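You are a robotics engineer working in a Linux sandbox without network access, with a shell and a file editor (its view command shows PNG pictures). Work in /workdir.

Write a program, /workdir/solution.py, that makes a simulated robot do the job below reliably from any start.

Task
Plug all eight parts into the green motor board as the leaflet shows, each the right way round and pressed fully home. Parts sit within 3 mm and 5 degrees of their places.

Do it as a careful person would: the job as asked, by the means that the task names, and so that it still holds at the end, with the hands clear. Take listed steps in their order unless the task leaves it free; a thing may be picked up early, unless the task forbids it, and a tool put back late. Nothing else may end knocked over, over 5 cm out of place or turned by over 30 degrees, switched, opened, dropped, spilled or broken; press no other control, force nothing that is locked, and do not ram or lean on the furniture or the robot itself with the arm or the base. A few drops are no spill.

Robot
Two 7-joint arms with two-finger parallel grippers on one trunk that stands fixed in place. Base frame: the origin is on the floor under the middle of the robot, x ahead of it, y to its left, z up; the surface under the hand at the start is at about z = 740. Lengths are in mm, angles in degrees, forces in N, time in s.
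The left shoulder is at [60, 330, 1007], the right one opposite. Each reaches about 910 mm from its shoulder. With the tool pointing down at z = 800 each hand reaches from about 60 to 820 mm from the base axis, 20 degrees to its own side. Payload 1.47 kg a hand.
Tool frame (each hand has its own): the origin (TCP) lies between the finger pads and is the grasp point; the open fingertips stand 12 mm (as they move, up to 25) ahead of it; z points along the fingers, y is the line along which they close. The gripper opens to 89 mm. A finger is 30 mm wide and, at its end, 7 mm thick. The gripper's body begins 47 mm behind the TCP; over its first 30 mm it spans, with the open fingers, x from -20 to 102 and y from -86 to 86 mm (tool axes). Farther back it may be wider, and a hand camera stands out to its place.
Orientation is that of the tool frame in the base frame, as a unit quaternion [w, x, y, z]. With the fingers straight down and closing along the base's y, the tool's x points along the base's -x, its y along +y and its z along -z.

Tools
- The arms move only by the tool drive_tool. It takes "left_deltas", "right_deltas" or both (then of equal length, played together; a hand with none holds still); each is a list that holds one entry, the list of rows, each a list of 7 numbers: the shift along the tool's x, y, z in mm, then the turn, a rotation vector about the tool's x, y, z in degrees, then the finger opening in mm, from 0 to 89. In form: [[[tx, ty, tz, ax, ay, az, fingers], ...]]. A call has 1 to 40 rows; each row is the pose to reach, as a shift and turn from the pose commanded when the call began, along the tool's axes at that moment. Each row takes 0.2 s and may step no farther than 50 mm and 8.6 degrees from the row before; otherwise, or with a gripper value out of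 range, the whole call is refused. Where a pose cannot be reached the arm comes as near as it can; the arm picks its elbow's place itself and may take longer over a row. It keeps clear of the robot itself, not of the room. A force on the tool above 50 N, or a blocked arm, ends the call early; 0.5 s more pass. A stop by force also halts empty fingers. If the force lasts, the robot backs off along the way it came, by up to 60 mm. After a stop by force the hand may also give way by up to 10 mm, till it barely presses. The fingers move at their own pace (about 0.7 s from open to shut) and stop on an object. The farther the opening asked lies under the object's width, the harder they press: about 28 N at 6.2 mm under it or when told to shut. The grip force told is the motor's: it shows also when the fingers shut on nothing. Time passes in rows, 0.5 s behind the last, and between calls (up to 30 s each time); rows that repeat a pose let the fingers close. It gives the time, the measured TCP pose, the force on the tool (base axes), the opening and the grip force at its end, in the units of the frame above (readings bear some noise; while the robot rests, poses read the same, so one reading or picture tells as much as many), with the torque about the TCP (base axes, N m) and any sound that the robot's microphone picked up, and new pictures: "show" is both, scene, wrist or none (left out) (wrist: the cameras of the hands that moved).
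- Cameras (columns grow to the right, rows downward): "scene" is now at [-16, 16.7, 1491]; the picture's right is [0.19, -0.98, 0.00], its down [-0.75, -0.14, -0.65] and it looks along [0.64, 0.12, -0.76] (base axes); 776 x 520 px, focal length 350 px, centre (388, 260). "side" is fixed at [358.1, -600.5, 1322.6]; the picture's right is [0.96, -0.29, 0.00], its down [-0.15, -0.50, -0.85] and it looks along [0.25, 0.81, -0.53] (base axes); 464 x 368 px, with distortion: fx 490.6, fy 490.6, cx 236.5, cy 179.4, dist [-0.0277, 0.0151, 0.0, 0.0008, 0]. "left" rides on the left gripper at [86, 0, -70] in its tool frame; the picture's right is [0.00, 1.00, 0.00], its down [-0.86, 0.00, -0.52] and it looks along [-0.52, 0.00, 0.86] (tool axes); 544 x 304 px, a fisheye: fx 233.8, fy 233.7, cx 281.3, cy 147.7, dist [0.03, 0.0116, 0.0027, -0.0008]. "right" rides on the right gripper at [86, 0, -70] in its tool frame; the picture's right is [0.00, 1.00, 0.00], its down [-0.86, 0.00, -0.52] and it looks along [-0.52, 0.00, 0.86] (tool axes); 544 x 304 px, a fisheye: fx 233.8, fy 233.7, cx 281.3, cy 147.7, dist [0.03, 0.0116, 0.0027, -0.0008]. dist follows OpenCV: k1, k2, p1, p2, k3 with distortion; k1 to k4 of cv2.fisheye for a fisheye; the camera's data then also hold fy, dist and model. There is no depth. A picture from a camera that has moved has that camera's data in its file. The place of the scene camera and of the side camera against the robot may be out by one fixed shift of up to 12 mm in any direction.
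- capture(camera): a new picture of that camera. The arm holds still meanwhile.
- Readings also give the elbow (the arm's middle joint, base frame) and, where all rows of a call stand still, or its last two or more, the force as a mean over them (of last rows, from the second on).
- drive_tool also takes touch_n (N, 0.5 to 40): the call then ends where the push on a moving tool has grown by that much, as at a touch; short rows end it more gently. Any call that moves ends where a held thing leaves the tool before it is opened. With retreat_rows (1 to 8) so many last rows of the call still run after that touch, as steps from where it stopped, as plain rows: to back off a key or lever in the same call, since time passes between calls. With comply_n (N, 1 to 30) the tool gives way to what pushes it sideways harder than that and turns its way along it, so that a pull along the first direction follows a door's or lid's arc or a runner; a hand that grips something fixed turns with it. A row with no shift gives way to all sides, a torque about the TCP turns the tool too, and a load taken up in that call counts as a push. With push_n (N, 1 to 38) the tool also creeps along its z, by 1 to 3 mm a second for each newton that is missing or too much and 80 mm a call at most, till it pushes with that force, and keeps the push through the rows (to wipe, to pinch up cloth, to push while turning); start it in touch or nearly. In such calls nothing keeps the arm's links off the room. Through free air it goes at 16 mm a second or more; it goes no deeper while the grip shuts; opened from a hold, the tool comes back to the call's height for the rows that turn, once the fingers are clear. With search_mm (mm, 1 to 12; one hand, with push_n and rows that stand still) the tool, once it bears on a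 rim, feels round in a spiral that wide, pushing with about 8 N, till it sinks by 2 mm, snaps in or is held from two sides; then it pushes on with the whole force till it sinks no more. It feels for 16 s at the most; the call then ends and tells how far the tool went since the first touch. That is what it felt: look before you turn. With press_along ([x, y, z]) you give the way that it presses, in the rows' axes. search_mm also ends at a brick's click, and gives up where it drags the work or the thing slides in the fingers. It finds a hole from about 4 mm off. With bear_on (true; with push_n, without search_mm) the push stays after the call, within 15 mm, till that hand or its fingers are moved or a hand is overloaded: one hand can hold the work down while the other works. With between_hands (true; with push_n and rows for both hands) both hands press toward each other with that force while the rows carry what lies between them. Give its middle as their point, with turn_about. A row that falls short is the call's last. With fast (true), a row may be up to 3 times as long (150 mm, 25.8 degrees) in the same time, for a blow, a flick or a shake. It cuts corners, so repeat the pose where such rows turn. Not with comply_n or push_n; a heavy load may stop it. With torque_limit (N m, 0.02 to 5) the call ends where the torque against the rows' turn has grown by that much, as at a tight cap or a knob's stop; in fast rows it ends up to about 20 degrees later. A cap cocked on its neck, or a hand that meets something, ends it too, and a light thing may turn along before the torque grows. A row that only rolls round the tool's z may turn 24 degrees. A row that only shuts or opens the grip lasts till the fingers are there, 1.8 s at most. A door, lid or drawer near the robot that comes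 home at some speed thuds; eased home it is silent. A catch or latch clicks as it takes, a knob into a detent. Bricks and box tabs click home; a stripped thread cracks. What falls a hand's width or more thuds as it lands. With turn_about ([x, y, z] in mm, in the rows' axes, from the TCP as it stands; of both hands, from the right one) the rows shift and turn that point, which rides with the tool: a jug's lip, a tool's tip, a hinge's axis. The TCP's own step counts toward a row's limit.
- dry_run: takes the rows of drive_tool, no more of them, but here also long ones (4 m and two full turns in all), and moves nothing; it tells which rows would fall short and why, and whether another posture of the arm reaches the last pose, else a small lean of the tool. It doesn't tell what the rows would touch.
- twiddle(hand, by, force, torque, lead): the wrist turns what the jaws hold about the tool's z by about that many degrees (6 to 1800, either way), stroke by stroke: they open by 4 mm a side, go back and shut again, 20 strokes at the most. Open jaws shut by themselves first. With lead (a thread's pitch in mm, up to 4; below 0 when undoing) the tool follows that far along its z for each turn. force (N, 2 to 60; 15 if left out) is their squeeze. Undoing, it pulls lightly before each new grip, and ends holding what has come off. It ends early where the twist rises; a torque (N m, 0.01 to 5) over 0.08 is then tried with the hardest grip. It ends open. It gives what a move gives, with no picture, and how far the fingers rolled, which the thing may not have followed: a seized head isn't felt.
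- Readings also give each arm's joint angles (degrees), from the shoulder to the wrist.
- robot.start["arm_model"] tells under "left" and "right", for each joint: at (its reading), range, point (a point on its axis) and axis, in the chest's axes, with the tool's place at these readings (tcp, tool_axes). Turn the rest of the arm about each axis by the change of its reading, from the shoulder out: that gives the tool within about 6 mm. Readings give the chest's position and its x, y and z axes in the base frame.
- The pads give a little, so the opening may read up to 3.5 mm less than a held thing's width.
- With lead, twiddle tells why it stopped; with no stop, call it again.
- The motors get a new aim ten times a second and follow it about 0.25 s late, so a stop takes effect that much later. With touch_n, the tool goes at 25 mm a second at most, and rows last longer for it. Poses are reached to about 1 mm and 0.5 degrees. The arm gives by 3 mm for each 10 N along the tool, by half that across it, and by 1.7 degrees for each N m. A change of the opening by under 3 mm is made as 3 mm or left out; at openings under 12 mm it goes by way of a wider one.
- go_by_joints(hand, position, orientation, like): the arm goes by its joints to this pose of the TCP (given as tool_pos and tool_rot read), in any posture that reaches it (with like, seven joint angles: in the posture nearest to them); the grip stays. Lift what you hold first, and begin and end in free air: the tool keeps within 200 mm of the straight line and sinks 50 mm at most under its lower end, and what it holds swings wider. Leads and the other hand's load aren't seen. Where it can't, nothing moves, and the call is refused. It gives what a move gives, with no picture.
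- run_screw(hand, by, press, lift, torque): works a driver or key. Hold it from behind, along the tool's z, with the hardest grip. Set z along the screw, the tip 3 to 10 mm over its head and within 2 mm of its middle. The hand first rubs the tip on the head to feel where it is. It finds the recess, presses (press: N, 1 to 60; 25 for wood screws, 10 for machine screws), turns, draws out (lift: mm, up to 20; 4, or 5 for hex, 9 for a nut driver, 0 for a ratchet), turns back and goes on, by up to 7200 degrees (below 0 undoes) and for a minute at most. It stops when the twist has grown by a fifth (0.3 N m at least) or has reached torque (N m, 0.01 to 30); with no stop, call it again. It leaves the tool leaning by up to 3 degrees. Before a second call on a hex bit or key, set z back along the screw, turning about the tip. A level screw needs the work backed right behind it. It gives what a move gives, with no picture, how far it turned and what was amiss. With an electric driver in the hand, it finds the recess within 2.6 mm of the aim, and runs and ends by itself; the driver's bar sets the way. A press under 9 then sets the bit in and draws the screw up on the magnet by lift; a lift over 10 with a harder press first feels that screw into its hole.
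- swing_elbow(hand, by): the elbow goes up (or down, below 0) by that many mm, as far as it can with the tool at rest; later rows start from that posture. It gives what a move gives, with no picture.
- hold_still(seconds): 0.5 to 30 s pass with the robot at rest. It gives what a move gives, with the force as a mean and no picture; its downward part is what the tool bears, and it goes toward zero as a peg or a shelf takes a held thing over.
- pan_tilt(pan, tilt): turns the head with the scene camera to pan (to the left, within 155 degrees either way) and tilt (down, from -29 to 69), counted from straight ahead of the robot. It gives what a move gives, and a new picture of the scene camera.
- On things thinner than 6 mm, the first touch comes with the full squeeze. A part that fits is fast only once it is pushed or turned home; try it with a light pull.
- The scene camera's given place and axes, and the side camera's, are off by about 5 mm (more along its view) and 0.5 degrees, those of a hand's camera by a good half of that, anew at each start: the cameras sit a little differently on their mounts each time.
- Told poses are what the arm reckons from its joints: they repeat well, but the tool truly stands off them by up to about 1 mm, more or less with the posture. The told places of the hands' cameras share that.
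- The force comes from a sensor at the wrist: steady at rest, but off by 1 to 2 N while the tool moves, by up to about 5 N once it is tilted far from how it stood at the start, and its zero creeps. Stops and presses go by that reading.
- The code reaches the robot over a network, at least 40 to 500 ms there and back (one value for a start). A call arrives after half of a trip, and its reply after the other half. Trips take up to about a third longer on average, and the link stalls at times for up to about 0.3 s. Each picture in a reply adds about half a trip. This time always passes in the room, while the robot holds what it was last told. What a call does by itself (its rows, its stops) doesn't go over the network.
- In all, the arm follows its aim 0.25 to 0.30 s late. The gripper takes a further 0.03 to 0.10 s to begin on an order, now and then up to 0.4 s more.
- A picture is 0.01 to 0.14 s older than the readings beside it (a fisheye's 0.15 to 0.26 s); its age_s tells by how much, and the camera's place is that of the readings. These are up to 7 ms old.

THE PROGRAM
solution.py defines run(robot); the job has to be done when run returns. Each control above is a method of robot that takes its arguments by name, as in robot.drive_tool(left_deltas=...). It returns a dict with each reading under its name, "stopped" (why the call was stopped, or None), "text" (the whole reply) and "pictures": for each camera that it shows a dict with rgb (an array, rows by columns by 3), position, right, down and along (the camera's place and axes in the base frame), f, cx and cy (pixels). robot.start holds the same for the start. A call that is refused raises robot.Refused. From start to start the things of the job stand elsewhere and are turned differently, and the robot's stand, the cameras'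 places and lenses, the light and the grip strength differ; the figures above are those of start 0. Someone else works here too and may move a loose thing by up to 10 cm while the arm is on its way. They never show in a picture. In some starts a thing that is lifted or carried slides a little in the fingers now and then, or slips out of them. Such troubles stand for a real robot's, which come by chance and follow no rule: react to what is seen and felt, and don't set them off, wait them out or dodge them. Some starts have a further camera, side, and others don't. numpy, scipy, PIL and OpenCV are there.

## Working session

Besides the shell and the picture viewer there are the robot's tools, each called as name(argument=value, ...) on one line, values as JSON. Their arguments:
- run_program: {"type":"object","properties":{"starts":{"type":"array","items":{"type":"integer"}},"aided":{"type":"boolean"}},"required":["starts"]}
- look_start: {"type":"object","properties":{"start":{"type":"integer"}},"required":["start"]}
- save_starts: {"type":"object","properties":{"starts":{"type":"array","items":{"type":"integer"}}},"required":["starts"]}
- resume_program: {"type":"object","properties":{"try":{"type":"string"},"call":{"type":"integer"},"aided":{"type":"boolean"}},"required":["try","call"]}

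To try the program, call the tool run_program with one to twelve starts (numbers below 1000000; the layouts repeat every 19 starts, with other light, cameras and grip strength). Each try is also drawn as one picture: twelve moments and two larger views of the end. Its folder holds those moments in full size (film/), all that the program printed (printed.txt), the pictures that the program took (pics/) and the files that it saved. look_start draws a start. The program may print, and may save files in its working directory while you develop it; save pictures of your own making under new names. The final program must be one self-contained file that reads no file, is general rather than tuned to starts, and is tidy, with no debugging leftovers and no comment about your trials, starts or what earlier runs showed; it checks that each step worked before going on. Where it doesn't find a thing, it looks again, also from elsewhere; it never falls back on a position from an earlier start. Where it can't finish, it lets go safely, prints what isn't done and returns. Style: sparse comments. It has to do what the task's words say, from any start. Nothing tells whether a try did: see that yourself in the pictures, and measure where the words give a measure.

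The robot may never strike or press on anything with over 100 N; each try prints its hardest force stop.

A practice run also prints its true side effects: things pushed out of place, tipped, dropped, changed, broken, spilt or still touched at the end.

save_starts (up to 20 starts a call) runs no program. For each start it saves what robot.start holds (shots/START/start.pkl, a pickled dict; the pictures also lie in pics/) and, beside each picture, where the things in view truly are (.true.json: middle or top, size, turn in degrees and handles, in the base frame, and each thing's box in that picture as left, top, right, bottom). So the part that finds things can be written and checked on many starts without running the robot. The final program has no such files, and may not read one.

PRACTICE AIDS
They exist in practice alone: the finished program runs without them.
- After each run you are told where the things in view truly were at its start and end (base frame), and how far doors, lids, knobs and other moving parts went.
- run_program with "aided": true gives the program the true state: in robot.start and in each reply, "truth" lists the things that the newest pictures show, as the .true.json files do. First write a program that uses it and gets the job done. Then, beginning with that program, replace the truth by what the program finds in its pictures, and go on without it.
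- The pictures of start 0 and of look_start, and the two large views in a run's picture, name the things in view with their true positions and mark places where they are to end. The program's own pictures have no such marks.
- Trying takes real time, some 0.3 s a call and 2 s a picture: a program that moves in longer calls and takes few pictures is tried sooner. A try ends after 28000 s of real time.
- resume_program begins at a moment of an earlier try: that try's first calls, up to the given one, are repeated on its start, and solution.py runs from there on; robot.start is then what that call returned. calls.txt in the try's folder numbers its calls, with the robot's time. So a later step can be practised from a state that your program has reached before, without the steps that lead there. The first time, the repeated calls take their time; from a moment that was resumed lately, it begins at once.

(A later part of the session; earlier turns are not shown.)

```bash
cd /workdir && wc -l src/*.py dev/debug.py && cat src/50_arm.py
```

```text
   94 src/00_head.py
  102 src/10_solid.py
  128 src/15_models.py
  168 src/20_view.py
   42 src/30_track.py
   25 src/32_calibrate.py
  150 src/35_search.py
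  185 src/40_scene.py
   65 src/45_reach.py
  144 src/50_arm.py
  100 src/55_grips.py
  436 src/60_job.py
   56 dev/debug.py
 1695 total


class Arm:
    """An arm with its hand camera; held is the part between its fingers, posed in the tool's frame."""

    def __init__(self, robot, side, scene):
        self.robot, self.side, self.scene = robot, side, scene
        self.sign = 1 if side == 'left' else -1
        self.camera, self.chain = Camera(), Chain(robot.start, side)
        self.home = aim((300, self.sign * 450, 950), 0)
        self.grip, self.held, self.width = 89., None, 0.
        self.read(robot.start)

    def read(self, reply):
        w, x, y, z = reply[self.side + '_tool_rot']
        self.tool = pose(reply[self.side + '_tool_pos'], Rotation.from_quat([x, y, z, w]).as_matrix())
        self.force = np.array(reply[self.side + '_wrist_force'])
        self.opening = reply[self.side + '_gripper_width']
        self.joints = np.array(reply[self.side + '_joint angles'])
        self.reply = reply
        if self.held and self.opening < max(self.width - 4, 2):
            kind, self.held = self.held.kind, None
            self.scene.hint = self.tool[:3, 3].copy()
            raise Trouble(f'the {kind.name} slipped out')

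    def distance(self, point):
        return norm((point - self.chain.shoulder)[:2])

    def outward(self, point):
        return heading(point - self.chain.shoulder)

    def reaches(self, T):
        hand = apply(T, HAND_CLOUD)
        return hand[:, 2].min() > CRUISE - 4 and self.scene.clear(hand) and self.chain.solve(T) is not None

    def follow(self, path, grip=None, pace=25., rest=0, **how):
        """Goes through the poses at pace mm a row; tells whether it got there without a stop."""
        self.grip = self.grip if grip is None else float(np.clip(grip, 0, 89))
        poses = []
        for A, B in zip([self.tool, *path], path):
            far, turned = gap(A, B)
            n = int(max(far / pace, turned / 7.5)) + 1
            poses += [blend(A, B, (k + 1) / n) for k in range(n)]
        poses += poses[-1:] * rest
        while poses:
            rows = list(itertools.takewhile(lambda d: norm(d[3:]) < 170,
                                            (unstep(inv(self.tool) @ T) for T in poses[:40])))
            poses = poses[len(rows):]
            self.read(self.robot.drive_tool(
                **{self.side + '_deltas': [[[*map(float, d), self.grip] for d in rows]]}, **how))
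            if self.reply['stopped'] or poses and np.any(np.array(gap(poses[0], self.tool)) > (pace + 9, 8.5)):
                return False
        far, turned = gap(path[-1], self.tool)
        return far < 3.5 and turned < 2.5

    def move(self, goal, **how):
        if not self.follow([goal], **how):
            raise Trouble(f'the {self.side} hand was held up ({self.reply["stopped"]})')

    def feel(self, goal, pace=2.):
        """Goes toward goal until it touches something; gives how far it stayed short."""
        self.follow([goal], pace=pace, touch_n=3.)
        return gap(self.tool, goal)[0] if self.reply['stopped'] else None

    def push(self, newtons, rows=5):
        """Presses straight down, giving way to the sides."""
        self.follow([self.tool], rest=rows - 1, push_n=newtons, comply_n=2., press_along=(-self.tool[2, :3]).tolist())

    def open(self, opening):
        self.held = None
        self.follow([self.tool], grip=opening, rest=2)

    def look(self):
        self.follow([self.tool], rest=1, show='wrist')
        return View(self.reply['pictures'][self.side], self.tool, self.opening, self.camera)

    def jump(self, goal):
        x, y, z, w = Rotation.from_matrix(goal[:3, :3]).as_quat()
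        like = self.chain.solve(goal)
        self.read(self.robot.go_by_joints(hand=self.side, position=goal[:3, 3].tolist(), orientation=[w, x, y, z],
                                          **({} if like is None else {'like': like.tolist()})))

    def lifted(self, T):
        """T, raised so far that the hand and its load pass over everything."""
        points = [p.corners for p in fingers(self.opening) + fingers(self.width if self.held else self.grip) + HAND]
        if self.held:
            points.append(apply(self.held.pose, self.held.kind.cloud))
        return raised(T, max(0, CRUISE - apply(T, np.concatenate(points))[:, 2].min()))

    def route(self, goal):
        """A low way to goal that keeps off the leaflet and turns the wrist the way its range allows."""
        target = self.chain.solve(goal)
        if target is None:
            raise Trouble(f'a pose is out of the {self.side} hand\'s reach')
        spins = [to_station(self.chain.forward(q)[0])[5] for q in np.linspace(self.joints, target, 16)]
        a, b = to_station(self.tool), to_station(goal)
        b[5] += 360 * round((a[5] + wrap(np.diff(spins)).sum() - b[5]) / 360)
        aside = np.r_[450, (a[1:3] + b[1:3]) / 2]
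        for stations in ([a, b], [a, np.r_[aside, a[3:]], np.r_[aside, b[3:]], b]):
            path = []
            for s, t in zip(stations, stations[1:]):
                n = int(max(norm(t[:3] - s[:3]) / 29, norm(t[3:] - s[3:]) / 7)) + 1
                path += [self.lifted(from_station(u)) for u in np.linspace(s, t, n + 1)[1:]]
            if all(self.scene.clear(apply(T, HAND_CLOUD), 8) for T in path):
                break
        return path

    def travel(self, goal, grip=None):
        """Goes up, across, and to goal or as near over it as is safe."""
        if self.lifted(self.tool)[2, 3] > self.tool[2, 3] + 2:
            self.move(self.lifted(self.tool), pace=12)
        self.grip = self.grip if grip is None else grip
        path = self.route(goal)
        if not self.follow(path, pace=35):
            self.move(raised(self.tool, max(0, TABLE + 160 - self.tool[2, 3])))
            self.jump(raised(goal, max(0, TABLE + 160 - goal[2, 3])))
            self.move(path[-1])

    def park(self):
        if gap(self.tool, self.home)[0] > 10:
            self.travel(self.home)
            if np.abs(self.joints - self.chain.solve(self.home)).max() > 20:
                self.jump(self.home)

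    def watch(self, point, azimuth, lean=0., distance=145.):
        """A picture of point, with the camera turned by azimuth from the outward way; None if out of reach."""
        outward = self.outward(point)
        T = aim((0, 0, 0), outward + azimuth, lean)
        T = pose(point - apply(T @ CAMERA, (0, 0, distance))) @ T
        for back in (0, 20, 40, 65, 90):
            goal = self.lifted(pose(turn(Z, outward)[:3, 0] * -back) @ T)
            if self.reaches(goal):
                self.travel(goal, None if self.held else 89)
                return self.look()
        return None

    def views(self, point, distance=145.):
        """Pictures of point from three sides, beginning with the side where the camera is."""
        way = -1 if wrap(heading(self.tool[:, 0]) - self.outward(point)) > 0 else 1
        views = []
        for azimuth, lean in ((-75, 0), (0, 20), (75, 0), (125, 0), (-125, 0)):
            if len(views) < 3:
                views += filter(None, [self.watch(point, way * azimuth, lean, distance)])
        return views
```

```bash
cd /workdir && cat src/60_job.py
```

```text
# ---------------------------------------------------------------- the job

LOOKOUTS = [np.array([x, y, TABLE + 15]) for x, y in (
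    (540, 190), (560, -70), (440, 60), (620, 60), (600, 330), (420, 330), (420, -180), (680, -130))]
Plan = collections.namedtuple('Plan', 'merit arm grip tool then')


class Job:
    def __init__(self, robot):
        self.robot, self.scene = robot, Scene()
        self.board = self.scene.board
        self.arms = [Arm(robot, side, self.scene) for side in ('left', 'right')]
        self.failed = collections.Counter()
        self.examined = None

    def other(self, arm):
        return self.arms[arm is self.arms[0]]

    def nearest(self, point):
        return min(self.arms, key=lambda arm: arm.distance(point))

    def use(self, arm):
        self.other(arm).park()
        return arm

    # ------------------------------------------------------------ looking

    def calibrate(self, arm):
        for x, y in ((390, 200), (350, 120), (370, 60)):
            spot = aim((x, arm.sign * y, TABLE + 65), 0)
            arm.jump(raised(spot, 90))
            views = []
            for opening in (89, 35):
                arm.move(spot, grip=opening, rest=4)
                views.append(arm.look())
            arm.move(raised(spot, 90), grip=89)
            if calibrate(arm.camera, views) > .85:
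                return arm.jump(arm.home)
        raise Trouble(f'the {arm.side} camera could not be calibrated')

    def overviews(self, near):
        for point in sorted(LOOKOUTS, key=lambda p: norm(p - near)):
            arm = self.use(self.nearest(point))
            yield from filter(None, [arm.watch(point, 80 * arm.sign, 20, 300)])

    def survey(self):
        views = []
        for view in self.overviews(np.array([560, 90, TABLE])) if False else self.first_views():
            views.append(view)
            missing = [g for g in self.scene.grounds if g.pose is None and not g.find([view])]
            if len(views) > 1 and not missing:
                return self.scene.find_leaflet(views)
        raise Trouble('the board or the tray was not found')

    def first_views(self):
        for point in LOOKOUTS:
            arm = self.use(self.nearest(point))
            yield from filter(None, [arm.watch(point, 80 * arm.sign, 20, 300)])

    def track(self, ground, views):
        """Keeps up with the board or the tray; tells whether these views still fit it."""
        others = [t.solid for t in self.scene.loose]
        if ground.follow(views, others) is not False:
            return True
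        print(f'The {ground.NAME} has been moved.')
        if not ground.find(views[-1:]) and not any(ground.find([v]) for v in self.overviews(ground.pose[:3, 3])):
            raise Trouble(f'the {ground.NAME} was not found')
        return False

    def close_views(self, arm, point, distance=145.):
        for _ in range(3):
            views = self.use(arm).views(point, distance)
            if len(views) < 2:
                raise Trouble(f'the {arm.side} hand cannot see that place')
            if all(self.track(g, views) for g in self.scene.grounds if norm(g.pose[:3, 3] - point) < 170):
                break
        return views

    def examine(self, arm, point, kind):
        self.scene.update(self.close_views(arm, point), point, kind)
        thing = self.scene.closest(kind, point, 70)
        if thing and norm((thing.middle - point)[:2]) < 25:
            self.examined = arm, thing
        note('examine', arm.side, kind.name, thing and (thing.middle, angle(thing.pose[:3, 2], Z), thing.trust))
        return thing

    def hints(self, kind):
        """Places to look for a part, the likeliest first."""
        scene = self.scene
        last, scene.hint = scene.hint, None
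        if last is not None:
            yield np.r_[last[:2], scene.level(last) + 10]
        for view in self.overviews(scene.tray.pose[:3, 3] if last is None else last):
            for ground in scene.grounds:
                if norm((ground.pose - view.tool)[:2, 3]) < 150:
                    self.track(ground, [view])
            scene.forget(kind, np.zeros(3), np.inf)
            evidence = scene.evidence([view])
            things = [recognise(kind, evidence, seed, scene.level, ()) for seed in evidence[0].blobs(kind)
                      if scene.clear(seed[None], 0)]
            for thing in sorted((t for t in things if t and t.trust > .08), key=lambda t: -t.trust)[:3]:
                yield thing.middle

    def locate(self, socket):
        kind, home = socket.kind, apply(self.board.pose, socket.pose[:3, 3])
        if self.scene.hint is None and self.scene.closest(kind, home):
            return self.scene.closest(kind, home)
        for point in self.hints(kind):
            arm = self.nearest(home)
            thing = self.examine(arm if arm.distance(point) < 690 else self.nearest(point), point, kind)
            if thing:
                return thing
        raise Trouble(f'no {kind.name} was found')

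    def feel_hold(self, arm, view):
        """Where the picture shows the held part, in the tool's frame."""
        fit = fit_part(arm.held.kind, [view], view.tool @ arm.held.pose, (1, .3, .5, .5, 3, .5),
                       axes=view.tool[:3, :3], margin=-.3)
        note('hold', fit.moved, fit.support, fit.count, arm.opening)
        if fit.support < .4 or norm(fit.moved[:3]) > 2.5 or abs(fit.moved[4]) > 9:
            raise Trouble(f'the {arm.held.kind.name} has shifted in the fingers')
        return inv(view.tool) @ fit.pose

    # ------------------------------------------------------------ planning

    def seats(self, arm, socket, but=None, among=True):
        """Each grip's merit for putting the part into the socket, and the tool's pose when it is home."""
        G, home = grips(socket.kind), self.board.pose @ socket.pose
        merit, tools = G.options(arm, raised(home, 2), self.scene.relief(home[:3, 3], but),
                                 among & np.isfinite(G.seating))
        inward = (self.board.pose - home)[:3, 3] / 75
        return merit + G.seating + .1 * (tools[:, :3, 0] @ inward - norm(inward)), shift(z=-2) @ tools

    def plan(self, thing, socket, arms):
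        """The best of: take it and put it in; pass it to the other hand; set it down at a handier place."""
        G, relief, plans = grips(thing.kind), self.scene.around(thing), []
        seats = {arm: self.seats(arm, socket, thing)[0] for arm in self.arms}
        upright = thing.pose[2, 2] > .7 and thing.kind is not FUSE
        prospect = max((s + G.merit).max() for s in seats.values()) if upright else .7
        for arm in arms:
            merit, tools = G.options(arm, thing.pose, relief)
            merit += G.merit
            for rows in G.families:
                merit[rows] -= .25 * self.failed[arm, thing.kind, rows[0]]
            i = np.argmax(merit + seats[arm])
            plans.append(Plan(merit[i] + seats[arm][i], arm, i, tools[i],
                              functools.partial(self.insert, arm, socket, i)))
            i = np.argmax(merit)
            plans.append(Plan(min(merit[i], prospect) - .8, arm, i, tools[i],
                              functools.partial(self.set_down, arm, socket)))
            if thing.pose[2, 2] < .7:
                plans += self.plan_pass(arm, socket, merit, tools, seats[self.other(arm)])
        best = max(plans, key=lambda p: p.merit)
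        note('plans', [(round(p.merit, 2), p.arm.side, p.then.func.__name__) for p in plans])
        if best.merit == -np.inf:
            self.scene.forget(thing.kind, thing.middle)
            raise Trouble(f'there is no grip for the {thing.kind.name}')
        return best

    def plan_pass(self, giver, socket, merit, tools, seats):
        G = grips(socket.kind)
        takes = np.where(G.upper, G.merit + np.maximum(seats, -np.inf if socket.kind is FUSE else -1.5), -np.inf)
        pairs = itertools.product(G.leaders(np.where(G.lower, merit, -np.inf), 6), G.leaders(takes, 8))
        for give, take in sorted(pairs, key=lambda p: -merit[p[0]] - takes[p[1]]):
            if not G.clash(give, take):
                T = meeting(giver, self.other(giver), G.poses[give], G.poses[take])
                if T is not None:
                    then = functools.partial(self.pass_over, giver, socket, T, take, np.isfinite(seats[take]))
                    return [Plan(min(merit[give], takes[take]), giver, give, tools[give], then)]
        return []

    # ------------------------------------------------------------ handling

    def grasp(self, arm, kind, i, tool):
        """From a little way off, closes on the part with grip i at that tool pose."""
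        G = grips(kind)
        arm.move(tool @ shift(z=-22), grip=G.width[i] + SLACK, pace=10)
        short = arm.feel(tool, pace=2.5)
        if short and short > 2.5:
            arm.move(arm.tool @ shift(z=-25), pace=10)
            raise Trouble(f'the fingers met something at the {kind.name}')
        arm.follow([arm.tool], grip=0, rest=3)
        off = unstep(inv(arm.tool) @ tool)
        note('grasp', G.width[i], arm.opening, short, off)
        if not -2.5 < arm.opening - G.width[i] < 2:
            arm.open(max(arm.opening, G.width[i]) + SLACK)
            arm.move(arm.tool @ shift(z=-25), pace=10)
            raise Trouble(f'the {kind.name} was not gripped as meant')
        arm.held, arm.width = Thing(kind, step(off * (1, 0, 1, 0, 1, 0)) @ inv(G.poses[i])), arm.opening

    def pick(self, thing, plan):
        arm, kind = plan.arm, thing.kind
        arm.travel(plan.tool @ shift(z=-40), grips(kind).width[plan.grip] + SLACK + 24)
        view = arm.look()
        self.scene.loose.remove(thing)
        self.scene.hint = thing.middle
        fit = fit_part(kind, [view], thing.pose, (1.5, 1.5, .2, .2, .2, 2), self.scene.solids())
        share = likeness(kind, self.scene.evidence([view]), fit.pose)[1]
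        note('pick', fit.moved, fit.support, share)
        if share * (.5 + fit.support) < min(.2, thing.trust / 2) or norm(fit.moved[:3]) > 3:
            raise Trouble(f'the {kind.name} has been moved')
        self.grasp(arm, kind, plan.grip, fit.pose @ inv(thing.pose) @ plan.tool)
        arm.held.pose = self.feel_hold(arm, arm.look())

    def set_down(self, arm, socket):
        """Puts the held part on the bare table, turned to suit the hand that is to take it next."""
        held, scene = arm.held, self.scene
        kind, ways = held.kind, []
        for rest, spin in itertools.product(kind.rests, kind.spins):
            tilt = angle((rest @ spin @ inv(held.pose))[:3, 2], -Z)
            ways.append((tilt - 30 * (rest[2, 2] > .99), rest @ spin))
        rest = min(ways, key=lambda w: w[0])[1]
        G, taker = grips(kind), self.nearest(apply(self.board.pose, socket.pose[:3, 3]))
        next_grip = G.poses[np.argmax(self.seats(taker, socket)[0] + G.merit)] if rest[2, 2] > .99 else None
        for spot in sorted(scene.free_spots(), key=lambda p: norm(p - arm.tool[:3, 3])):
            ways = []
            for yaw in range(0, 360, 15):
                T = pose(spot) @ turn(Z, yaw) @ rest
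                tool = T @ inv(held.pose)
                twists = [abs(wrap(heading(tool[:, 0]) - arm.outward(spot)))]
                if next_grip is not None:
                    twists.append(abs(wrap(heading((T @ next_grip)[:, 0]) - taker.outward(spot))))
                ways.append((max(*twists, 100) + .1 * gap(tool, arm.tool)[1], T, tool))
            for _, T, tool in sorted(ways, key=lambda w: w[0]):
                if arm.reaches(raised(tool, 15)):
                    self.use(arm).travel(raised(tool, 40))
                    arm.move(raised(tool, 14), pace=12)
                    arm.feel(raised(tool, -12))
                    arm.open(arm.width + SLACK + 8)
                    scene.hint = apply(T, kind.middle)
                    return arm.move(arm.tool @ shift(z=-35), pace=8)
        raise Trouble('there is no free place on the table')

    def pass_over(self, giver, socket, T, take, inserts):
        """Hands the part, held by its foot, to the other hand, which takes it by its head."""
        taker, kind = self.other(giver), socket.kind
        G, offer = grips(kind), T @ inv(giver.held.pose)
        giver.move(giver.lifted(giver.tool), pace=12)
        giver.travel(aim((400, 210 * giver.sign, TABLE + 90), heading(giver.tool[:, 0])))
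        taker.travel(T @ G.poses[take] @ shift(z=-170), 60)
        giver.travel(offer @ shift(z=-70))
        giver.move(offer, pace=15)
        held = self.feel_hold(giver, giver.look())
        views = []
        for offset in TAKER_VIEWS:
            taker.move(giver.tool @ held @ G.poses[take] @ offset)
            views.append(taker.look())
        cover = fingers(giver.opening)
        fit = Fit(lambda v, T, span: edge_marks(kind.shape, v, T, span, [(cover, T @ inv(held))]), views,
                  giver.tool @ held, pose(apply(giver.tool @ held, kind.middle), giver.tool[:3, :3]),
                  (3, 3, 3, 1, 2, 1), (8, 6, 4, 3, 2, 1.5))
        note('pass', fit.moved, fit.support, fit.count)
        if fit.support < .4:
            raise Trouble(f'the {kind.name} was not seen in the other hand')
        self.grasp(taker, kind, take, fit.pose @ G.poses[take])
        giver.open(giver.width + SLACK + 8)
        giver.move(giver.tool @ shift(z=-70), pace=12)
        taker.move(taker.tool @ shift(z=-40), pace=12)
        giver.move(giver.tool @ shift(z=-50))
        giver.park()
        taker.held.pose = self.feel_hold(taker, taker.look())
        return self.insert(taker, socket, take) if inserts else self.set_down(taker, socket)

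    def sight(self, arm):
        """One picture of both the held part and the board; gives the part's pose in the tool's frame."""
        view = arm.look()
        held = self.feel_hold(arm, view)
        others = [(arm.held.kind.prisms, view.tool @ held)]
        if not self.board.follow([view], others) and not self.board.find([view], others):
            raise Trouble('the board is not where it was')
        return held

    def approach(self, arm, socket, i):
        """Brings the part over its socket; gives its home in the board's frame."""
        G = grips(socket.kind)
        for _ in range(3):
            merit, tools = self.seats(arm, socket, among=np.arange(len(G.merit)) == i)
            if merit[i] == -np.inf:
                break
            before = self.board.pose
            self.use(arm).travel(raised(tools[i], 35))
            self.sight(arm)
            if np.all(np.array(gap(before, self.board.pose)) < (12, 4)):
                return inv(before) @ tools[i] @ inv(G.poses[i])
        raise Trouble('the socket cannot be reached with this grip')

    def insert(self, arm, socket, i):
        kind, home = socket.kind, self.approach(arm, socket, i)
        held = arm.held.pose

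        def goal(high):
            return self.board.pose @ shift(z=kind.travel + high) @ home @ inv(held)

        def error():
            return norm((inv(self.board.pose @ home) @ arm.tool @ held)[:2, 3])

        arm.move(goal(10), pace=10)
        for _ in range(5):
            held = self.sight(arm)
            arm.move(goal(4), pace=4)
            if error() > .3:
                arm.move(goal(4))
            short = arm.feel(goal(-4.5), pace=.8)
            early = -4.5 + (short or 0)
            if abs(early) > 2:
                ray = apply(held, kind.middle) - arm.camera.mount[:3, 3]
                arm.held.pose = pose(ray / ray[2] * (early - np.sign(early))) @ held
            held = self.sight(arm)
            note('touch', early, error())
            if short is not None and error() < 1:
                break
            arm.move(raised(arm.tool, 5 - min(early, 0)), pace=4)
        else:
            raise Trouble(f'the {kind.name} does not meet its socket')
        top = arm.tool[2, 3]
        for newtons in (19, 27, 36):
            arm.push(newtons, 4)
            note('push', newtons, top - arm.tool[2, 3], arm.force)
            if top - arm.tool[2, 3] > .75 * kind.travel:
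                break
        arm.push(1.5)
        note('unload', arm.force)
        arm.open(arm.width + SLACK)
        self.scene.hint = arm.tool[:3, 3].copy()
        arm.move(arm.tool @ shift(z=-25), pace=8)
        self.press(arm, socket)

    def press(self, arm, socket, hard=False):
        """Presses a part that stands in its socket home, with shut fingers."""
        kind, home = socket.kind, self.board.pose @ socket.pose
        crown = apply(home, kind.crown)
        relief = Relief([(self.board.fittings + socket.part, self.board.pose)], crown)
        ways = []
        for lean, azimuth in itertools.product((0, 6, 12, 18), range(0, 360, 15)):
            T = turn(turn(Z, arm.outward(crown))[:3, 1], -lean) @ aim((0, 0, 0), heading(home[:, 0]) + azimuth)
            edge = np.sign(T[2, :2].round(3)) * (15, 7) * -1
            T = pose(crown) @ T @ shift(*-edge * (abs(T[2, :2]) > .02), -tip_reach(0))
            room = relief.room(raised(T, 3)[None], 0)[0]
            ways.append((.05 * lean + 20 * abs(T[2, 0]) + .002 * gap(T, arm.tool)[1] - room, T))
        tool = next((T for cost, T in sorted(ways, key=lambda w: w[0])
                     if cost < np.inf and arm.reaches(T) and arm.reaches(raised(T, 30))), None)
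        if tool is None:
            raise Trouble(f'the {kind.name} cannot be pressed')
        self.use(arm).travel(raised(tool, kind.travel + 8), 0)
        arm.move(raised(tool, kind.travel + 8), pace=10, rest=2)
        short = arm.feel(raised(tool, -4), pace=1.5)
        if short is not None and short < kind.travel + 7:
            arm.push(38, 7)
            if hard or arm.tool[2, 3] > tool[2, 3] + 2:
                arm.follow([raised(arm.tool, -3)], pace=.5, rest=3)
            note('press', short - 4, arm.tool[2, 3] - tool[2, 3], arm.force)
            arm.push(1.5, 3)
        arm.move(raised(arm.tool, 25), pace=10)

    # ------------------------------------------------------------ the steps

    def fetch(self, socket):
        thing = self.locate(socket)
        plan = self.plan(thing, socket, self.arms)
        if self.examined != (plan.arm, thing):
            thing = self.examine(plan.arm, thing.middle, socket.kind)
            if thing is None:
                raise Trouble(f'the {socket.kind.name} has been moved')
            plan = self.plan(thing, socket, [plan.arm])
        family = next(rows[0] for rows in grips(thing.kind).families if plan.grip in rows)
        self.failed[plan.arm, thing.kind, family] += 1
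        self.pick(thing, plan)
        plan.then()
        self.failed[plan.arm, thing.kind, family] -= 1

    def is_home(self, socket, arm):
        """Looks at a socket, and presses again a part that stands in it but is not home."""
        for hard in (False, True, True, None):
            point = apply(self.board.pose @ socket.pose, socket.kind.middle)
            off = self.scene.misfit(socket, self.close_views(arm, point))
            if off is None or norm(off[:2]) > 3 or norm(off[3:]) > 14:
                return False
            if norm(off[:2]) < 1.6 and abs(off[2]) < 1.5 and norm(off[3:]) < 4:
                return True
            if hard is not None:
                self.press(arm, socket, hard)
        return False

    def recover(self, socket):
        """Draws the hands apart and sets down what they still hold."""
        for arm in sorted(self.arms, key=lambda a: a.held is not None):
            if gap(arm.tool, arm.home)[0] < 10:
                continue
            try:
                if arm.force[2] > 5:
                    arm.push(1.5)
                if arm.held and not self.other(arm).held:
                    self.set_down(arm, socket)
                else:
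                    arm.open(min(89, max(arm.opening, arm.width) + SLACK))
                    arm.follow([arm.tool @ shift(z=-50)], pace=12)
                    if self.other(arm).held:
                        arm.follow([arm.tool @ shift(z=-70)])
            except (Trouble, self.robot.Refused) as trouble:
                print(f'While letting go: {trouble}.')

    def plug(self, socket):
        for _ in range(14):
            try:
                home = apply(self.board.pose, socket.pose[:3, 3])
                if self.scene.hint is not None and norm((self.scene.hint - home)[:2]) < 25:
                    if self.is_home(socket, min(self.arms, key=lambda a: norm(a.tool[:3, 3] - home))):
                        self.board.fill(self.board.filled + [socket])
                        self.scene.hint = None
                        return True
                self.fetch(socket)
            except (Trouble, self.robot.Refused) as trouble:
                print(f'Trying again: {trouble}.')
                self.recover(socket)
        return False

    def work(self):
        for arm in self.arms:
            self.calibrate(arm)
        self.survey()
        for number, socket in enumerate(SOCKETS, 1):
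            if not self.plug(socket):
                raise Trouble(f'the {socket.kind.name} could not be plugged in')
            print(f'{number}: the {socket.kind.name} is home.')


def run(robot):
    job = Job(robot)
    try:
        job.work()
    except (Trouble, robot.Refused) as trouble:
        print(f'Stopped: {trouble}.')
    for arm in job.arms:
        arm.park()
```

```bash
cd /workdir && cat src/00_head.py src/10_solid.py src/15_models.py src/20_view.py
```

```text
"""Plugs the eight parts into the motor board in the leaflet's order.

Lengths are in mm and angles in degrees; poses are 4 x 4 matrices.
"""
import collections
import functools
import itertools

import cv2
import numpy as np
from scipy.spatial import ConvexHull
from scipy.spatial.transform import Rotation

X, Y, Z = np.eye(3)
inv = np.linalg.inv


def note(*args):
    pass


class Trouble(Exception):
    """A step didn't work."""


# ---------------------------------------------------------------- geometry

def pose(p=(0, 0, 0), R=None):
    T = np.eye(4)
    T[:3, 3] = p
    if R is not None:
        T[:3, :3] = R
    return T


def shift(x=0., y=0., z=0.):
    return pose((x, y, z))


def turn(axis, degrees):
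    return pose(R=cv2.Rodrigues(np.radians(degrees) * np.asarray(axis, float))[0])


def step(d):
    """The pose for a shift d[:3] and a rotation vector d[3:]."""
    return pose(d[:3], cv2.Rodrigues(np.radians(d[3:6]))[0])


def unstep(T):
    return np.r_[T[:3, 3], Rotation.from_matrix(T[:3, :3]).as_rotvec(degrees=True)]


def apply(T, points):
    return np.asarray(points, float) @ T[:3, :3].T + T[:3, 3]


def norm(v):
    return np.linalg.norm(v, axis=-1)


def unit(v):
    return v / (norm(v)[..., None] + 1e-12)


def wrap(a):
    return (a + 180) % 360 - 180


def heading(v):
    return np.degrees(np.arctan2(v[1], v[0]))


def angle(a, b):
    return np.degrees(np.arccos(np.clip(unit(a) @ unit(b), -1, 1)))


def gap(A, B):
    """Distance and angle between two poses."""
    d = unstep(inv(A) @ B)
    return norm(d[:3]), norm(d[3:])


def blend(A, B, t):
    return A @ step(t * unstep(inv(A) @ B))


def raised(T, dz):
    return shift(z=dz) @ T


def aim(p, azimuth, lean=0.):
    """A tool pose with its camera side toward azimuth, and raised by lean."""
    return pose(p) @ turn(Z, azimuth) @ turn(Y, -lean) @ turn(X, 180)


# ---------------------------------------------------------------- solids

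class Prism:
    """An upright convex block. Thin ones are drawn, but hide nothing."""

    def __init__(self, outline, z0, z1, colour, thin=False):
        self.outline, self.z0, self.z1 = np.array(outline, float), z0, z1
        self.colour, self.thin = colour, thin
        along = unit(np.roll(self.outline, -1, 0) - self.outline)
        sides = np.c_[along[:, 1], -along[:, 0], np.zeros(len(along))]
        self.normals = np.r_[sides, [Z, -Z]]
        self.offsets = np.r_[(sides[:, :2] * self.outline).sum(1), z1, -z0]
        self.corners = np.array([[x, y, z] for z in (z0, z1) for x, y in self.outline])
        self.lo, self.hi = self.corners.min(0), self.corners.max(0)

    def moved(self, x, y, z):
        return Prism(self.outline + (x, y), self.z0 + z, self.z1 + z, self.colour, self.thin)

    def outside(self, points):
        """How far points lie outside (below 0: inside)."""
        return (points @ self.normals.T - self.offsets).max(-1)

    def hides(self, points, eye, margin):
        ray = eye - points
        rate = ray @ self.normals.T
        room = self.offsets + margin - points @ self.normals.T
        t = room / np.where(np.abs(rate) < 1e-9, 1e-9, rate)
        enter = np.where(rate < -1e-9, t, 0).max(1)
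        leave = np.where(rate >= -1e-9, t, 1).min(1)
        return np.maximum(enter, 0) < np.minimum(leave, 1)

    def edges(self):
        """Ends, the two faces' normals, and each face's width across the edge."""
        n, high = len(self.outline), self.z1 - self.z0
        for i in range(n):
            a, b, side = self.outline[i], self.outline[(i + 1) % n], self.normals[i]
            across = np.ptp(self.outline @ side[:2])
            yield np.r_[a, self.z1], np.r_[b, self.z1], side, Z, high, across
            yield np.r_[a, self.z0], np.r_[b, self.z0], side, -Z, high, across
            yield (np.r_[a, self.z0], np.r_[a, self.z1], side, self.normals[(i - 1) % n],
                   norm(b - a), norm(a - self.outline[i - 1]))


def cloud(prisms, pitch):
    """Points over the prisms' faces and edges."""
    points = []
    for p in prisms:
        axes = [np.linspace(a, b, int(np.ceil((b - a) / pitch)) + 1) for a, b in zip(p.lo, p.hi)]
        grid = np.stack(np.meshgrid(*axes), -1).reshape(-1, 3)
        depth = -p.outside(grid)
        points += [p.corners, grid[(depth > -1e-6) & (depth < pitch * .7)]]
    return np.concatenate(points)


def box(x, y, w, d, z0, z1, colour='black', thin=False):
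    return Prism([(x + i * w / 2, y + j * d / 2) for i, j in ((-1, -1), (1, -1), (1, 1), (-1, 1))],
                 z0, z1, colour, thin)


def drum(x, y, r, z0, z1, colour='black', thin=False):
    a = np.arange(20) * np.pi / 10
    return Prism(np.c_[x + r * np.cos(a), y + r * np.sin(a)], z0, z1, colour, thin)


def hidden(prisms, points, eye, margin):
    out = np.zeros(len(points), bool)
    for p in prisms:
        if not p.thin:
            out |= p.hides(points, eye, margin)
    return out


class Shape:
    """Prisms, sampled along their edges."""

    def __init__(self, prisms, pitch=1.):
        self.prisms = prisms
        rows = []
        for p in prisms:
            for a, b, n1, n2, w1, w2 in p.edges():
                length = norm(b - a)
                inset = .8 if len(p.outline) == 4 or a[2] != b[2] else .3
                if length > 2 * inset + .3:
                    n = max(1, round((length - 2 * inset) / pitch))
                    for t in inset + (np.arange(n) + .5) / n * (length - 2 * inset):
                        rows.append(np.r_[a + unit(b - a) * t, unit(b - a), n1, n2, w1, w2])
        rows = np.array(rows)
        self.at, self.along, self.n1, self.n2 = (rows[:, i:i + 3] for i in (0, 3, 6, 9))
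        self.w1, self.w2 = rows[:, 12], rows[:, 13]

    def outline(self, eye):
        """Edge samples seen from eye, and how wide (in radians) the narrower face beside them looks."""
        ray = eye - self.at
        c1, c2 = (unit(ray) * self.n1).sum(1), (unit(ray) * self.n2).sum(1)
        rim = c1 * c2 < 0
        crease = (c1 > 0) & (c2 > 0) & ((self.n1 * self.n2).sum(1) < .5)
        width = np.where(rim, np.inf, np.minimum(c1 * self.w1, c2 * self.w2) / norm(ray))
        i = np.flatnonzero(rim | crease)
        i = i[~hidden(self.prisms, self.at[i], eye, -.05)]
        return i, width[i]



# ---------------------------------------------------------------- the things

TABLE = 740.
HEADER, PIN = 8.4, 6.


def resting_poses(prisms, centre, order):
    """The ways a part can lie on the level z = 0, with its centre over the origin."""
    planes = ConvexHull(np.concatenate([p.corners for p in prisms])).equations
    found, poses = [], []
    for *n, offset in sorted(planes.tolist(), key=lambda e: e[2]):
        n = np.array(n)
        high = -offset - n @ centre
        twin = (np.r_[norm(n[:2]), 0, n[2]], n, n * (-1, -1, 1))[order]
        topples = (planes @ np.r_[centre + high * n, 1]).max() > 1e-6
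        if not topples and all(min(angle(n, m), angle(twin, m)) > 15 for m in found):
            found += [n, twin]
            poses.append(shift(z=high) @ turn(unit(np.cross(n, -Z) + 1e-9 * X), angle(n, -Z)) @ pose(-centre))
    return poses


class Kind:
    """A part; its frame lies at the middle of its foot, turned as on the board.

    handles: (prism, closing axis, merit); order: its symmetry about z (0 if round); seat: the foot's height
    over the board when home; travel: how far it goes in; split: the height at which two hands share it;
    crown: where to press.
    """

    def __init__(self, name, prisms, handles, order=2, seat=HEADER - PIN, travel=PIN, split=13., crown=None):
        self.name, self.prisms, self.order = name, prisms, order
        self.seat, self.travel, self.split = seat, travel, split
        self.handles = [(prisms[h] if isinstance(h, int) else h, axis, merit) for h, axis, merit in handles]
        self.spins = [turn(Z, a) for a in range(0, 360, (20, 360, 180)[order])]
        self.colours = list(dict.fromkeys(p.colour for p in prisms))
        self.shape = Shape([p for p in prisms if not p.thin])
        self.crown = np.array(crown or (0, 0, max(p.z1 for p in prisms)), float)
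        self.middle = np.average([(p.lo + p.hi) / 2 for p in prisms], 0, [(p.hi - p.lo).prod() for p in prisms])
        self.rests = resting_poses(prisms, self.middle, order)
        self.cloud = cloud(prisms, 1.5)
        self.radius = norm(self.cloud - self.middle).max()


def pins(x, y, w, d, high=PIN):
    return [box(k * x, k * y, w, d, 0, high, 'pin', True) for k in (-1, 1)]


CPU = Kind('processor module', [
    box(0, 0, 47.8, 23.8, 8.5, 10, 'blue'), box(-18.5, 0, 12.8, 11.9, 10, 20.4, 'grey'),
    box(6, 0, 20, 15, 10, 12.4, 'grey'), *pins(0, 10.2, 39, .7, 8.5)],
    [(0, Y, 0), (0, X, -.2), (1, Y, 0), (1, X, 0)], 1, split=12.5, crown=(2, 0, 12.4))
DRIVER = Kind('motor driver', [
    box(0, 0, 19.9, 29.9, 8.5, 10, 'purple'), box(0, -4, 12.9, 13.9, 10, 22.3, 'grey'),
    drum(0, 10, 4, 10, 17, 'yellow'), *pins(8.2, 0, .7, 18.5, 8.5)],
    [(1, X, 0), (0, X, -.5), (0, Y, -.5)], 1, split=13.5, crown=(0, -2, 22.3))
RELAY = Kind('relay', [
    box(0, 0, 21.6, 17.6, 7.6, 29.3, 'orange'), box(0, 0, 22, 18, 6, 7.6, 'pin'),
    box(0, 0, 21.6, 17.6, 5.9, 6, 'orange', True), *pins(7, 0, .7, 11)], [(0, X, 0), (0, Y, 0)], split=18.)
FUSE = Kind('fuse', [
    box(0, 0, 4.8, 18.4, 6, 19, 'red'), box(0, 0, 5.6, 18.8, 19, 20.5, 'red'),
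    box(0, -4.6, .8, 5.2, 0, 6, 'grey'), box(0, 4.6, .8, 5.2, 0, 6, 'grey')],
    [(box(0, 0, 4.8, 18.4, 6, 20.5), Y, 0), (box(0, 0, 4.8, 18.4, 6, 20.5), X, -.9),
     (box(0, 0, .8, 14, 0, 20.5), Z, -1)], split=12.8)
PLUG = Kind('terminal plug', [
    box(0, 0, 14.8, 21.8, 6.1, 20.5, 'green'), box(0, 0, 2.6, 18, 20.4, 20.5, 'grey', True), *pins(4, 0, .7, 16)],
    [(0, X, 0), (0, Y, 0)], split=12.8)
KNOB = Kind('speed knob', [drum(0, 0, 9.1, 0, 16), drum(0, 0, 6.8, 16, 16.6, 'grey')],
            [(box(0, 0, 4, 18, 0, 16), Y, 0)], 0, seat=8.4, travel=10., split=7.5)
KINDS = [CPU, DRIVER, RELAY, FUSE, PLUG, KNOB]


class Socket:
    """A part's place on the board, with the size of its printed outline and what takes the part."""

    def __init__(self, kind, x, y, outline, fittings):
        self.kind, self.outline, self.pose = kind, outline, shift(x, y, kind.seat)
        self.fittings = [p.moved(x, y, 0) for p in fittings]
        self.part = [p.moved(x, y, kind.seat) for p in kind.prisms if not p.thin]


def headers(x, y, w, d):
    return [box(k * x, k * y, w, d, 0, HEADER) for k in (-1, 1)]


# In the leaflet's order.
SOCKETS = [Socket(CPU, -46, -24, (51.6, 27.6), headers(0, 10.2, 42.4, 4.05)),
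           *(Socket(DRIVER, x, 25, (23.6, 33.6), headers(8.2, 0, 4.05, 22.1)) for x in (-58, -16, 26)),
           Socket(RELAY, 42, -24, (25.6, 21.6), headers(7, 0, 4.05, 14.5)),
           Socket(FUSE, 73, -24, (9.6, 22.6), [box(0, 0, 4.05, 17.1, 0, HEADER)]),
           Socket(PLUG, 66, 25, (18.6, 25.6), headers(4, 0, 4.05, 19.6)),
           Socket(KNOB, 6, -24, (21.6, 21.6), [box(0, 0, 12, 12, 0, 8), drum(0, 0, 3, 8, 18.4, 'grey')])]


def printed_lines():
    rows = []
    for socket, k in itertools.product(SOCKETS, (-.5, .5)):
        (x, y), (w, d) = socket.pose[:2, 3], socket.outline
        rows += [(x + k * w, y + t, 0, *Y) for t in np.arange(2 - d / 2, d / 2 - 1.9, 1.5)]
        rows += [(x + t, y + k * d, 0, *X) for t in np.arange(2 - w / 2, w / 2 - 1.9, 1.5)]
    return np.hsplit(np.array(rows), 2)


def tip_reach(opening):
    """How far the fingertips stand ahead of the TCP."""
    return np.sqrt(55 ** 2 - ((opening - 17) / 2) ** 2) - 29.3


def fingers(opening, short=.8):
    t, w = tip_reach(opening), opening / 2
    return [p for k in (-1, 1) for p in (
        box(0, k * (w + 3.5), 30, 7, t - 40, t - short), box(0, k * (w + 9.5), 17, 5, t - 40, t - 5),
        box(0, k * (w + 12), 30, 22, t - 75, t - 38))]


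PALM = box(0, 0, 42, 110, -90, -47)
HAND = [box(0, 0, 46, 150, -100, -47), box(62, 0, 90, 60, -110, -47), drum(0, 0, 50, -200, -90)]
HAND_CLOUD = cloud(HAND, 12)


def in_sight(view, points, others=(), margin=.6):
    """Which of these points (base frame) neither the gripper nor the (prisms, pose) pairs hide."""
    eye, ok = view.eye[:3, 3], view.shows(view.pixels(points))
    for prisms, T in [(fingers(view.opening) + [PALM], view.tool), *others]:
        back = inv(T)
        ok[ok] = ~hidden(prisms, apply(back, points[ok]), apply(back, eye), margin)
    return ok

# ---------------------------------------------------------------- pictures

CAMERA = pose((86, 0, -70), [[0, -.8562, -.5166], [1, 0, 0], [0, -.5166, .8562]])


class Camera:
    """A hand camera's correction: mount shift and turn, focal scale (%), centre shift."""
    USUAL = np.array([0, 0, 0, 0, -.1, 0, .2, -.7, -.2])
    SPREAD = np.array([4, 4, 6, .1, .1, .15, .05, .2, .2])

    def __init__(self, error=USUAL):
        self.white = np.array([1.02, 1.03, .95])
        self.correct(error)

    def correct(self, error):
        self.error, self.mount = error, CAMERA @ step(error[:6])


# hue range, then saturation range, with the table's colour taken as grey
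COLOURS = {'red': (-7, 10, .52, 1), 'orange': (11, 32, .47, 1), 'yellow': (36, 62, .5, 1),
           'green': (95, 131, .28, .62), 'board': (131, 165, .28, 1), 'blue': (205, 242, .3, 1),
           'purple': (255, 315, .22, 1), 'foam': (-26, 20, .24, .54), 'wood': (15, 50, .24, .7),
           'grey': (0, 360, 0, .2)}


class View:
    """A hand camera's picture, with the tool's pose and opening when it was taken."""

    def __init__(self, picture, tool, opening, camera):
        self.data, self.tool, self.opening, self.camera = picture, tool, opening, camera
        self.rgb = np.ascontiguousarray(picture['rgb'])
        self.soft = cv2.GaussianBlur(self.rgb.astype(np.float32), (0, 0), .6)

    @property
    def eye(self):
        return self.tool @ self.camera.mount

    def masks(self):
        hue, sat, value = cv2.split(cv2.cvtColor((self.soft / self.camera.white).astype(np.float32), cv2.COLOR_RGB2HSV))
        value /= np.median(value[(sat < .15) & (value > 50)])
        masks = {name: ((hue - a) % 360 <= b - a) & (sat >= s0) & (sat <= s1) & (value > .2)
                 for name, (a, b, s0, s1) in COLOURS.items()}
        masks['black'] = (value < .62) & (sat < .35) & ~masks['board'] & ~masks['green'] | (value < .22)
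        masks['grey'] &= value > .3
        masks['foam'] &= ((value > .4) | (sat > .35)) & ~masks['orange']
        masks['black'] &= ~masks['foam']
        detail = norm(self.soft - cv2.GaussianBlur(self.soft, (0, 0), 1.6)) / norm(self.soft + 20)
        gold = self.soft[..., 1] / self.camera.white[1] > 1.08 * self.soft[..., 2] / self.camera.white[2]
        masks['pin'] = gold & (cv2.blur(detail, (3, 3)) > .015) & (hue < 65) & ~masks['orange']
        return masks

    def clear(self):
        """Where the picture shows more than the gripper and the lens's rim."""
        rows, columns = np.indices(self.rgb.shape[:2])
        blind = np.uint8(~self.shows(np.dstack([columns, rows]), 1))
        self.paint(blind, fingers(self.opening), self.tool, 1)
        blind[round(self.pixels(apply(self.tool, (17, 0, tip_reach(self.opening) - 36)))[1]):] = 1
        return cv2.dilate(blind, np.ones((5, 5))) == 0

    def bearings(self):
        return self.rays(np.dstack(np.indices(self.rgb.shape[:2])[::-1]))

    def on_level(self, z):
        """Where each pixel's ray meets that level."""
        eye = self.eye[:3, 3]
        return eye + self.bearings * ((z - eye[2]) / np.minimum(self.bearings[..., 2:], -1e-3))

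    def paint(self, canvas, prisms, T, ink, corner=(0, 0)):
        """Draws the prisms from far to near; ink may be a dict by colour."""
        back = inv(self.eye) @ T
        eye = inv(back)[:3, 3]
        for p in sorted(prisms, key=lambda p: -abs((p.z0 + p.z1) / 2 - eye[2])):
            uv = self.project(apply(back, p.corners)) - corner
            cv2.fillConvexPoly(canvas, cv2.convexHull(np.int32(uv * 16 + .5)),
                               ink[p.colour] if isinstance(ink, dict) else ink, cv2.LINE_8, 4)

    def lens(self, error=None):
        e, d = self.camera.error if error is None else error, self.data
        return np.array([d['f'], d['fy']]) * (1 + e[6] / 100), np.array([d['cx'], d['cy']]) + e[7:9]

    def bend(self, t):
        k, s = self.data['dist'], t * t
        return t * (1 + s * (k[0] + s * (k[1] + s * (k[2] + s * k[3]))))

    def project(self, p, error=None):
        """Pixels of points given in the camera's frame."""
        f, centre = self.lens(error)
        r = np.hypot(p[..., 0], p[..., 1]) + 1e-9
        return centre + f * p[..., :2] * (self.bend(np.arctan2(r, p[..., 2])) / r)[..., None]

    def pixels(self, points):
        return self.project(apply(inv(self.eye), points))

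    def rays(self, pixels):
        f, centre = self.lens()
        m = (np.asarray(pixels, float) - centre) / f
        t = r = norm(m)
        for _ in range(6):
            t = t - (self.bend(t) - r) / 1.1
        d = np.concatenate([unit(m) * np.sin(t)[..., None], np.cos(t)[..., None]], -1)
        return d @ self.eye[:3, :3].T

    def shows(self, uv, border=5):
        h, w = self.rgb.shape[:2]
        return ((uv[..., 1] > border) & (uv[..., 1] < h - 1 - border) & (uv[..., 0] < w - 1 - border)
                & (norm(uv - self.lens()[1]) < 262 - border))


def sample(image, uv, how=cv2.INTER_LINEAR):
    uv = uv.astype(np.float32)
    return cv2.remap(image, uv[..., 0], uv[..., 1], how, borderMode=cv2.BORDER_REPLICATE)


def find_marks(view, T, at, along, span, lines=False):
    """Searches across modelled edges (or bright lines) of a thing at T in the camera's frame.

    Gives the points found, their pixels, the normals there and their contrast.
    """
    uv = view.project(apply(T, at))
    tangent = unit(view.project(apply(T, at + .2 * along)) - uv)
    normal = np.c_[-tangent[:, 1], tangent[:, 0]]
    if not len(at):
        return at, uv, normal, np.zeros(0)
    reach = 7 if lines else 2
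    s = np.arange(-round(span * 3) - reach - 1, round(span * 3) + reach + 2) / 3
    grid = uv[:, None] + normal[:, None] * s[:, None]
    profile = sum(sample(view.soft, grid + tangent[:, None] * k, cv2.INTER_CUBIC) for k in (-1, 0, 1)) / 3
    before, here, after = profile[:, :-2 * reach], profile[:, reach:-reach], profile[:, 2 * reach:]
    if lines:
        response = (here - (before + after) / 2)[..., ::2].mean(2)
        strength = np.minimum(here - before, here - after)[..., ::2].mean(2)
        strength = np.where(strength > .55 * response, strength, 0)
    else:
        response = strength = norm(after - before)
    s = s[reach + 1:-reach - 1]
    left, mid, right = response[:, :-2], response[:, 1:-1], response[:, 2:]
    peaks = np.where((mid >= left) & (mid > right), strength[:, 1:-1], 0)
    j = (np.maximum(peaks, 0) ** .5 * np.exp(-(s / span) ** 2)).argmax(1)
    i = np.arange(len(j))
    offset = s[j] + np.clip((left - right)[i, j] / np.minimum((left - 2 * mid + right)[i, j], -1e-6), -1, 1) / 6
    return at, uv + normal * offset[:, None], normal, peaks[i, j] * view.shows(uv)


def settle(x, spread, misses, scale, start=None, noise=.3):
    """One robust Gauss-Newton step; x is held toward start by spread."""
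    r = misses(x)
    J = np.stack([(misses(x + 1e-3 * e) - r) * 1e3 for e in np.eye(len(x))], 1)
    prior, pull = np.diag(np.asarray(spread, float) ** -2), x - (0 if start is None else start)
    d = np.zeros(len(x))
    for _ in range(6):
        w = 1 / (1 + ((r + J @ d) / scale) ** 2) ** 2 / noise ** 2
        H = J.T @ (J * w[:, None]) + prior
        d = -np.linalg.solve(H, J.T @ (w * r) + prior @ pull)
    return x + d


def miss(view, T, marks, error=None):
    at, uv, normal = marks[:3]
    return ((view.project(apply(T, at), error) - uv) * normal).sum(1)


def strong(marks, least):
    return tuple(m[marks[3] > least] for m in marks)
```

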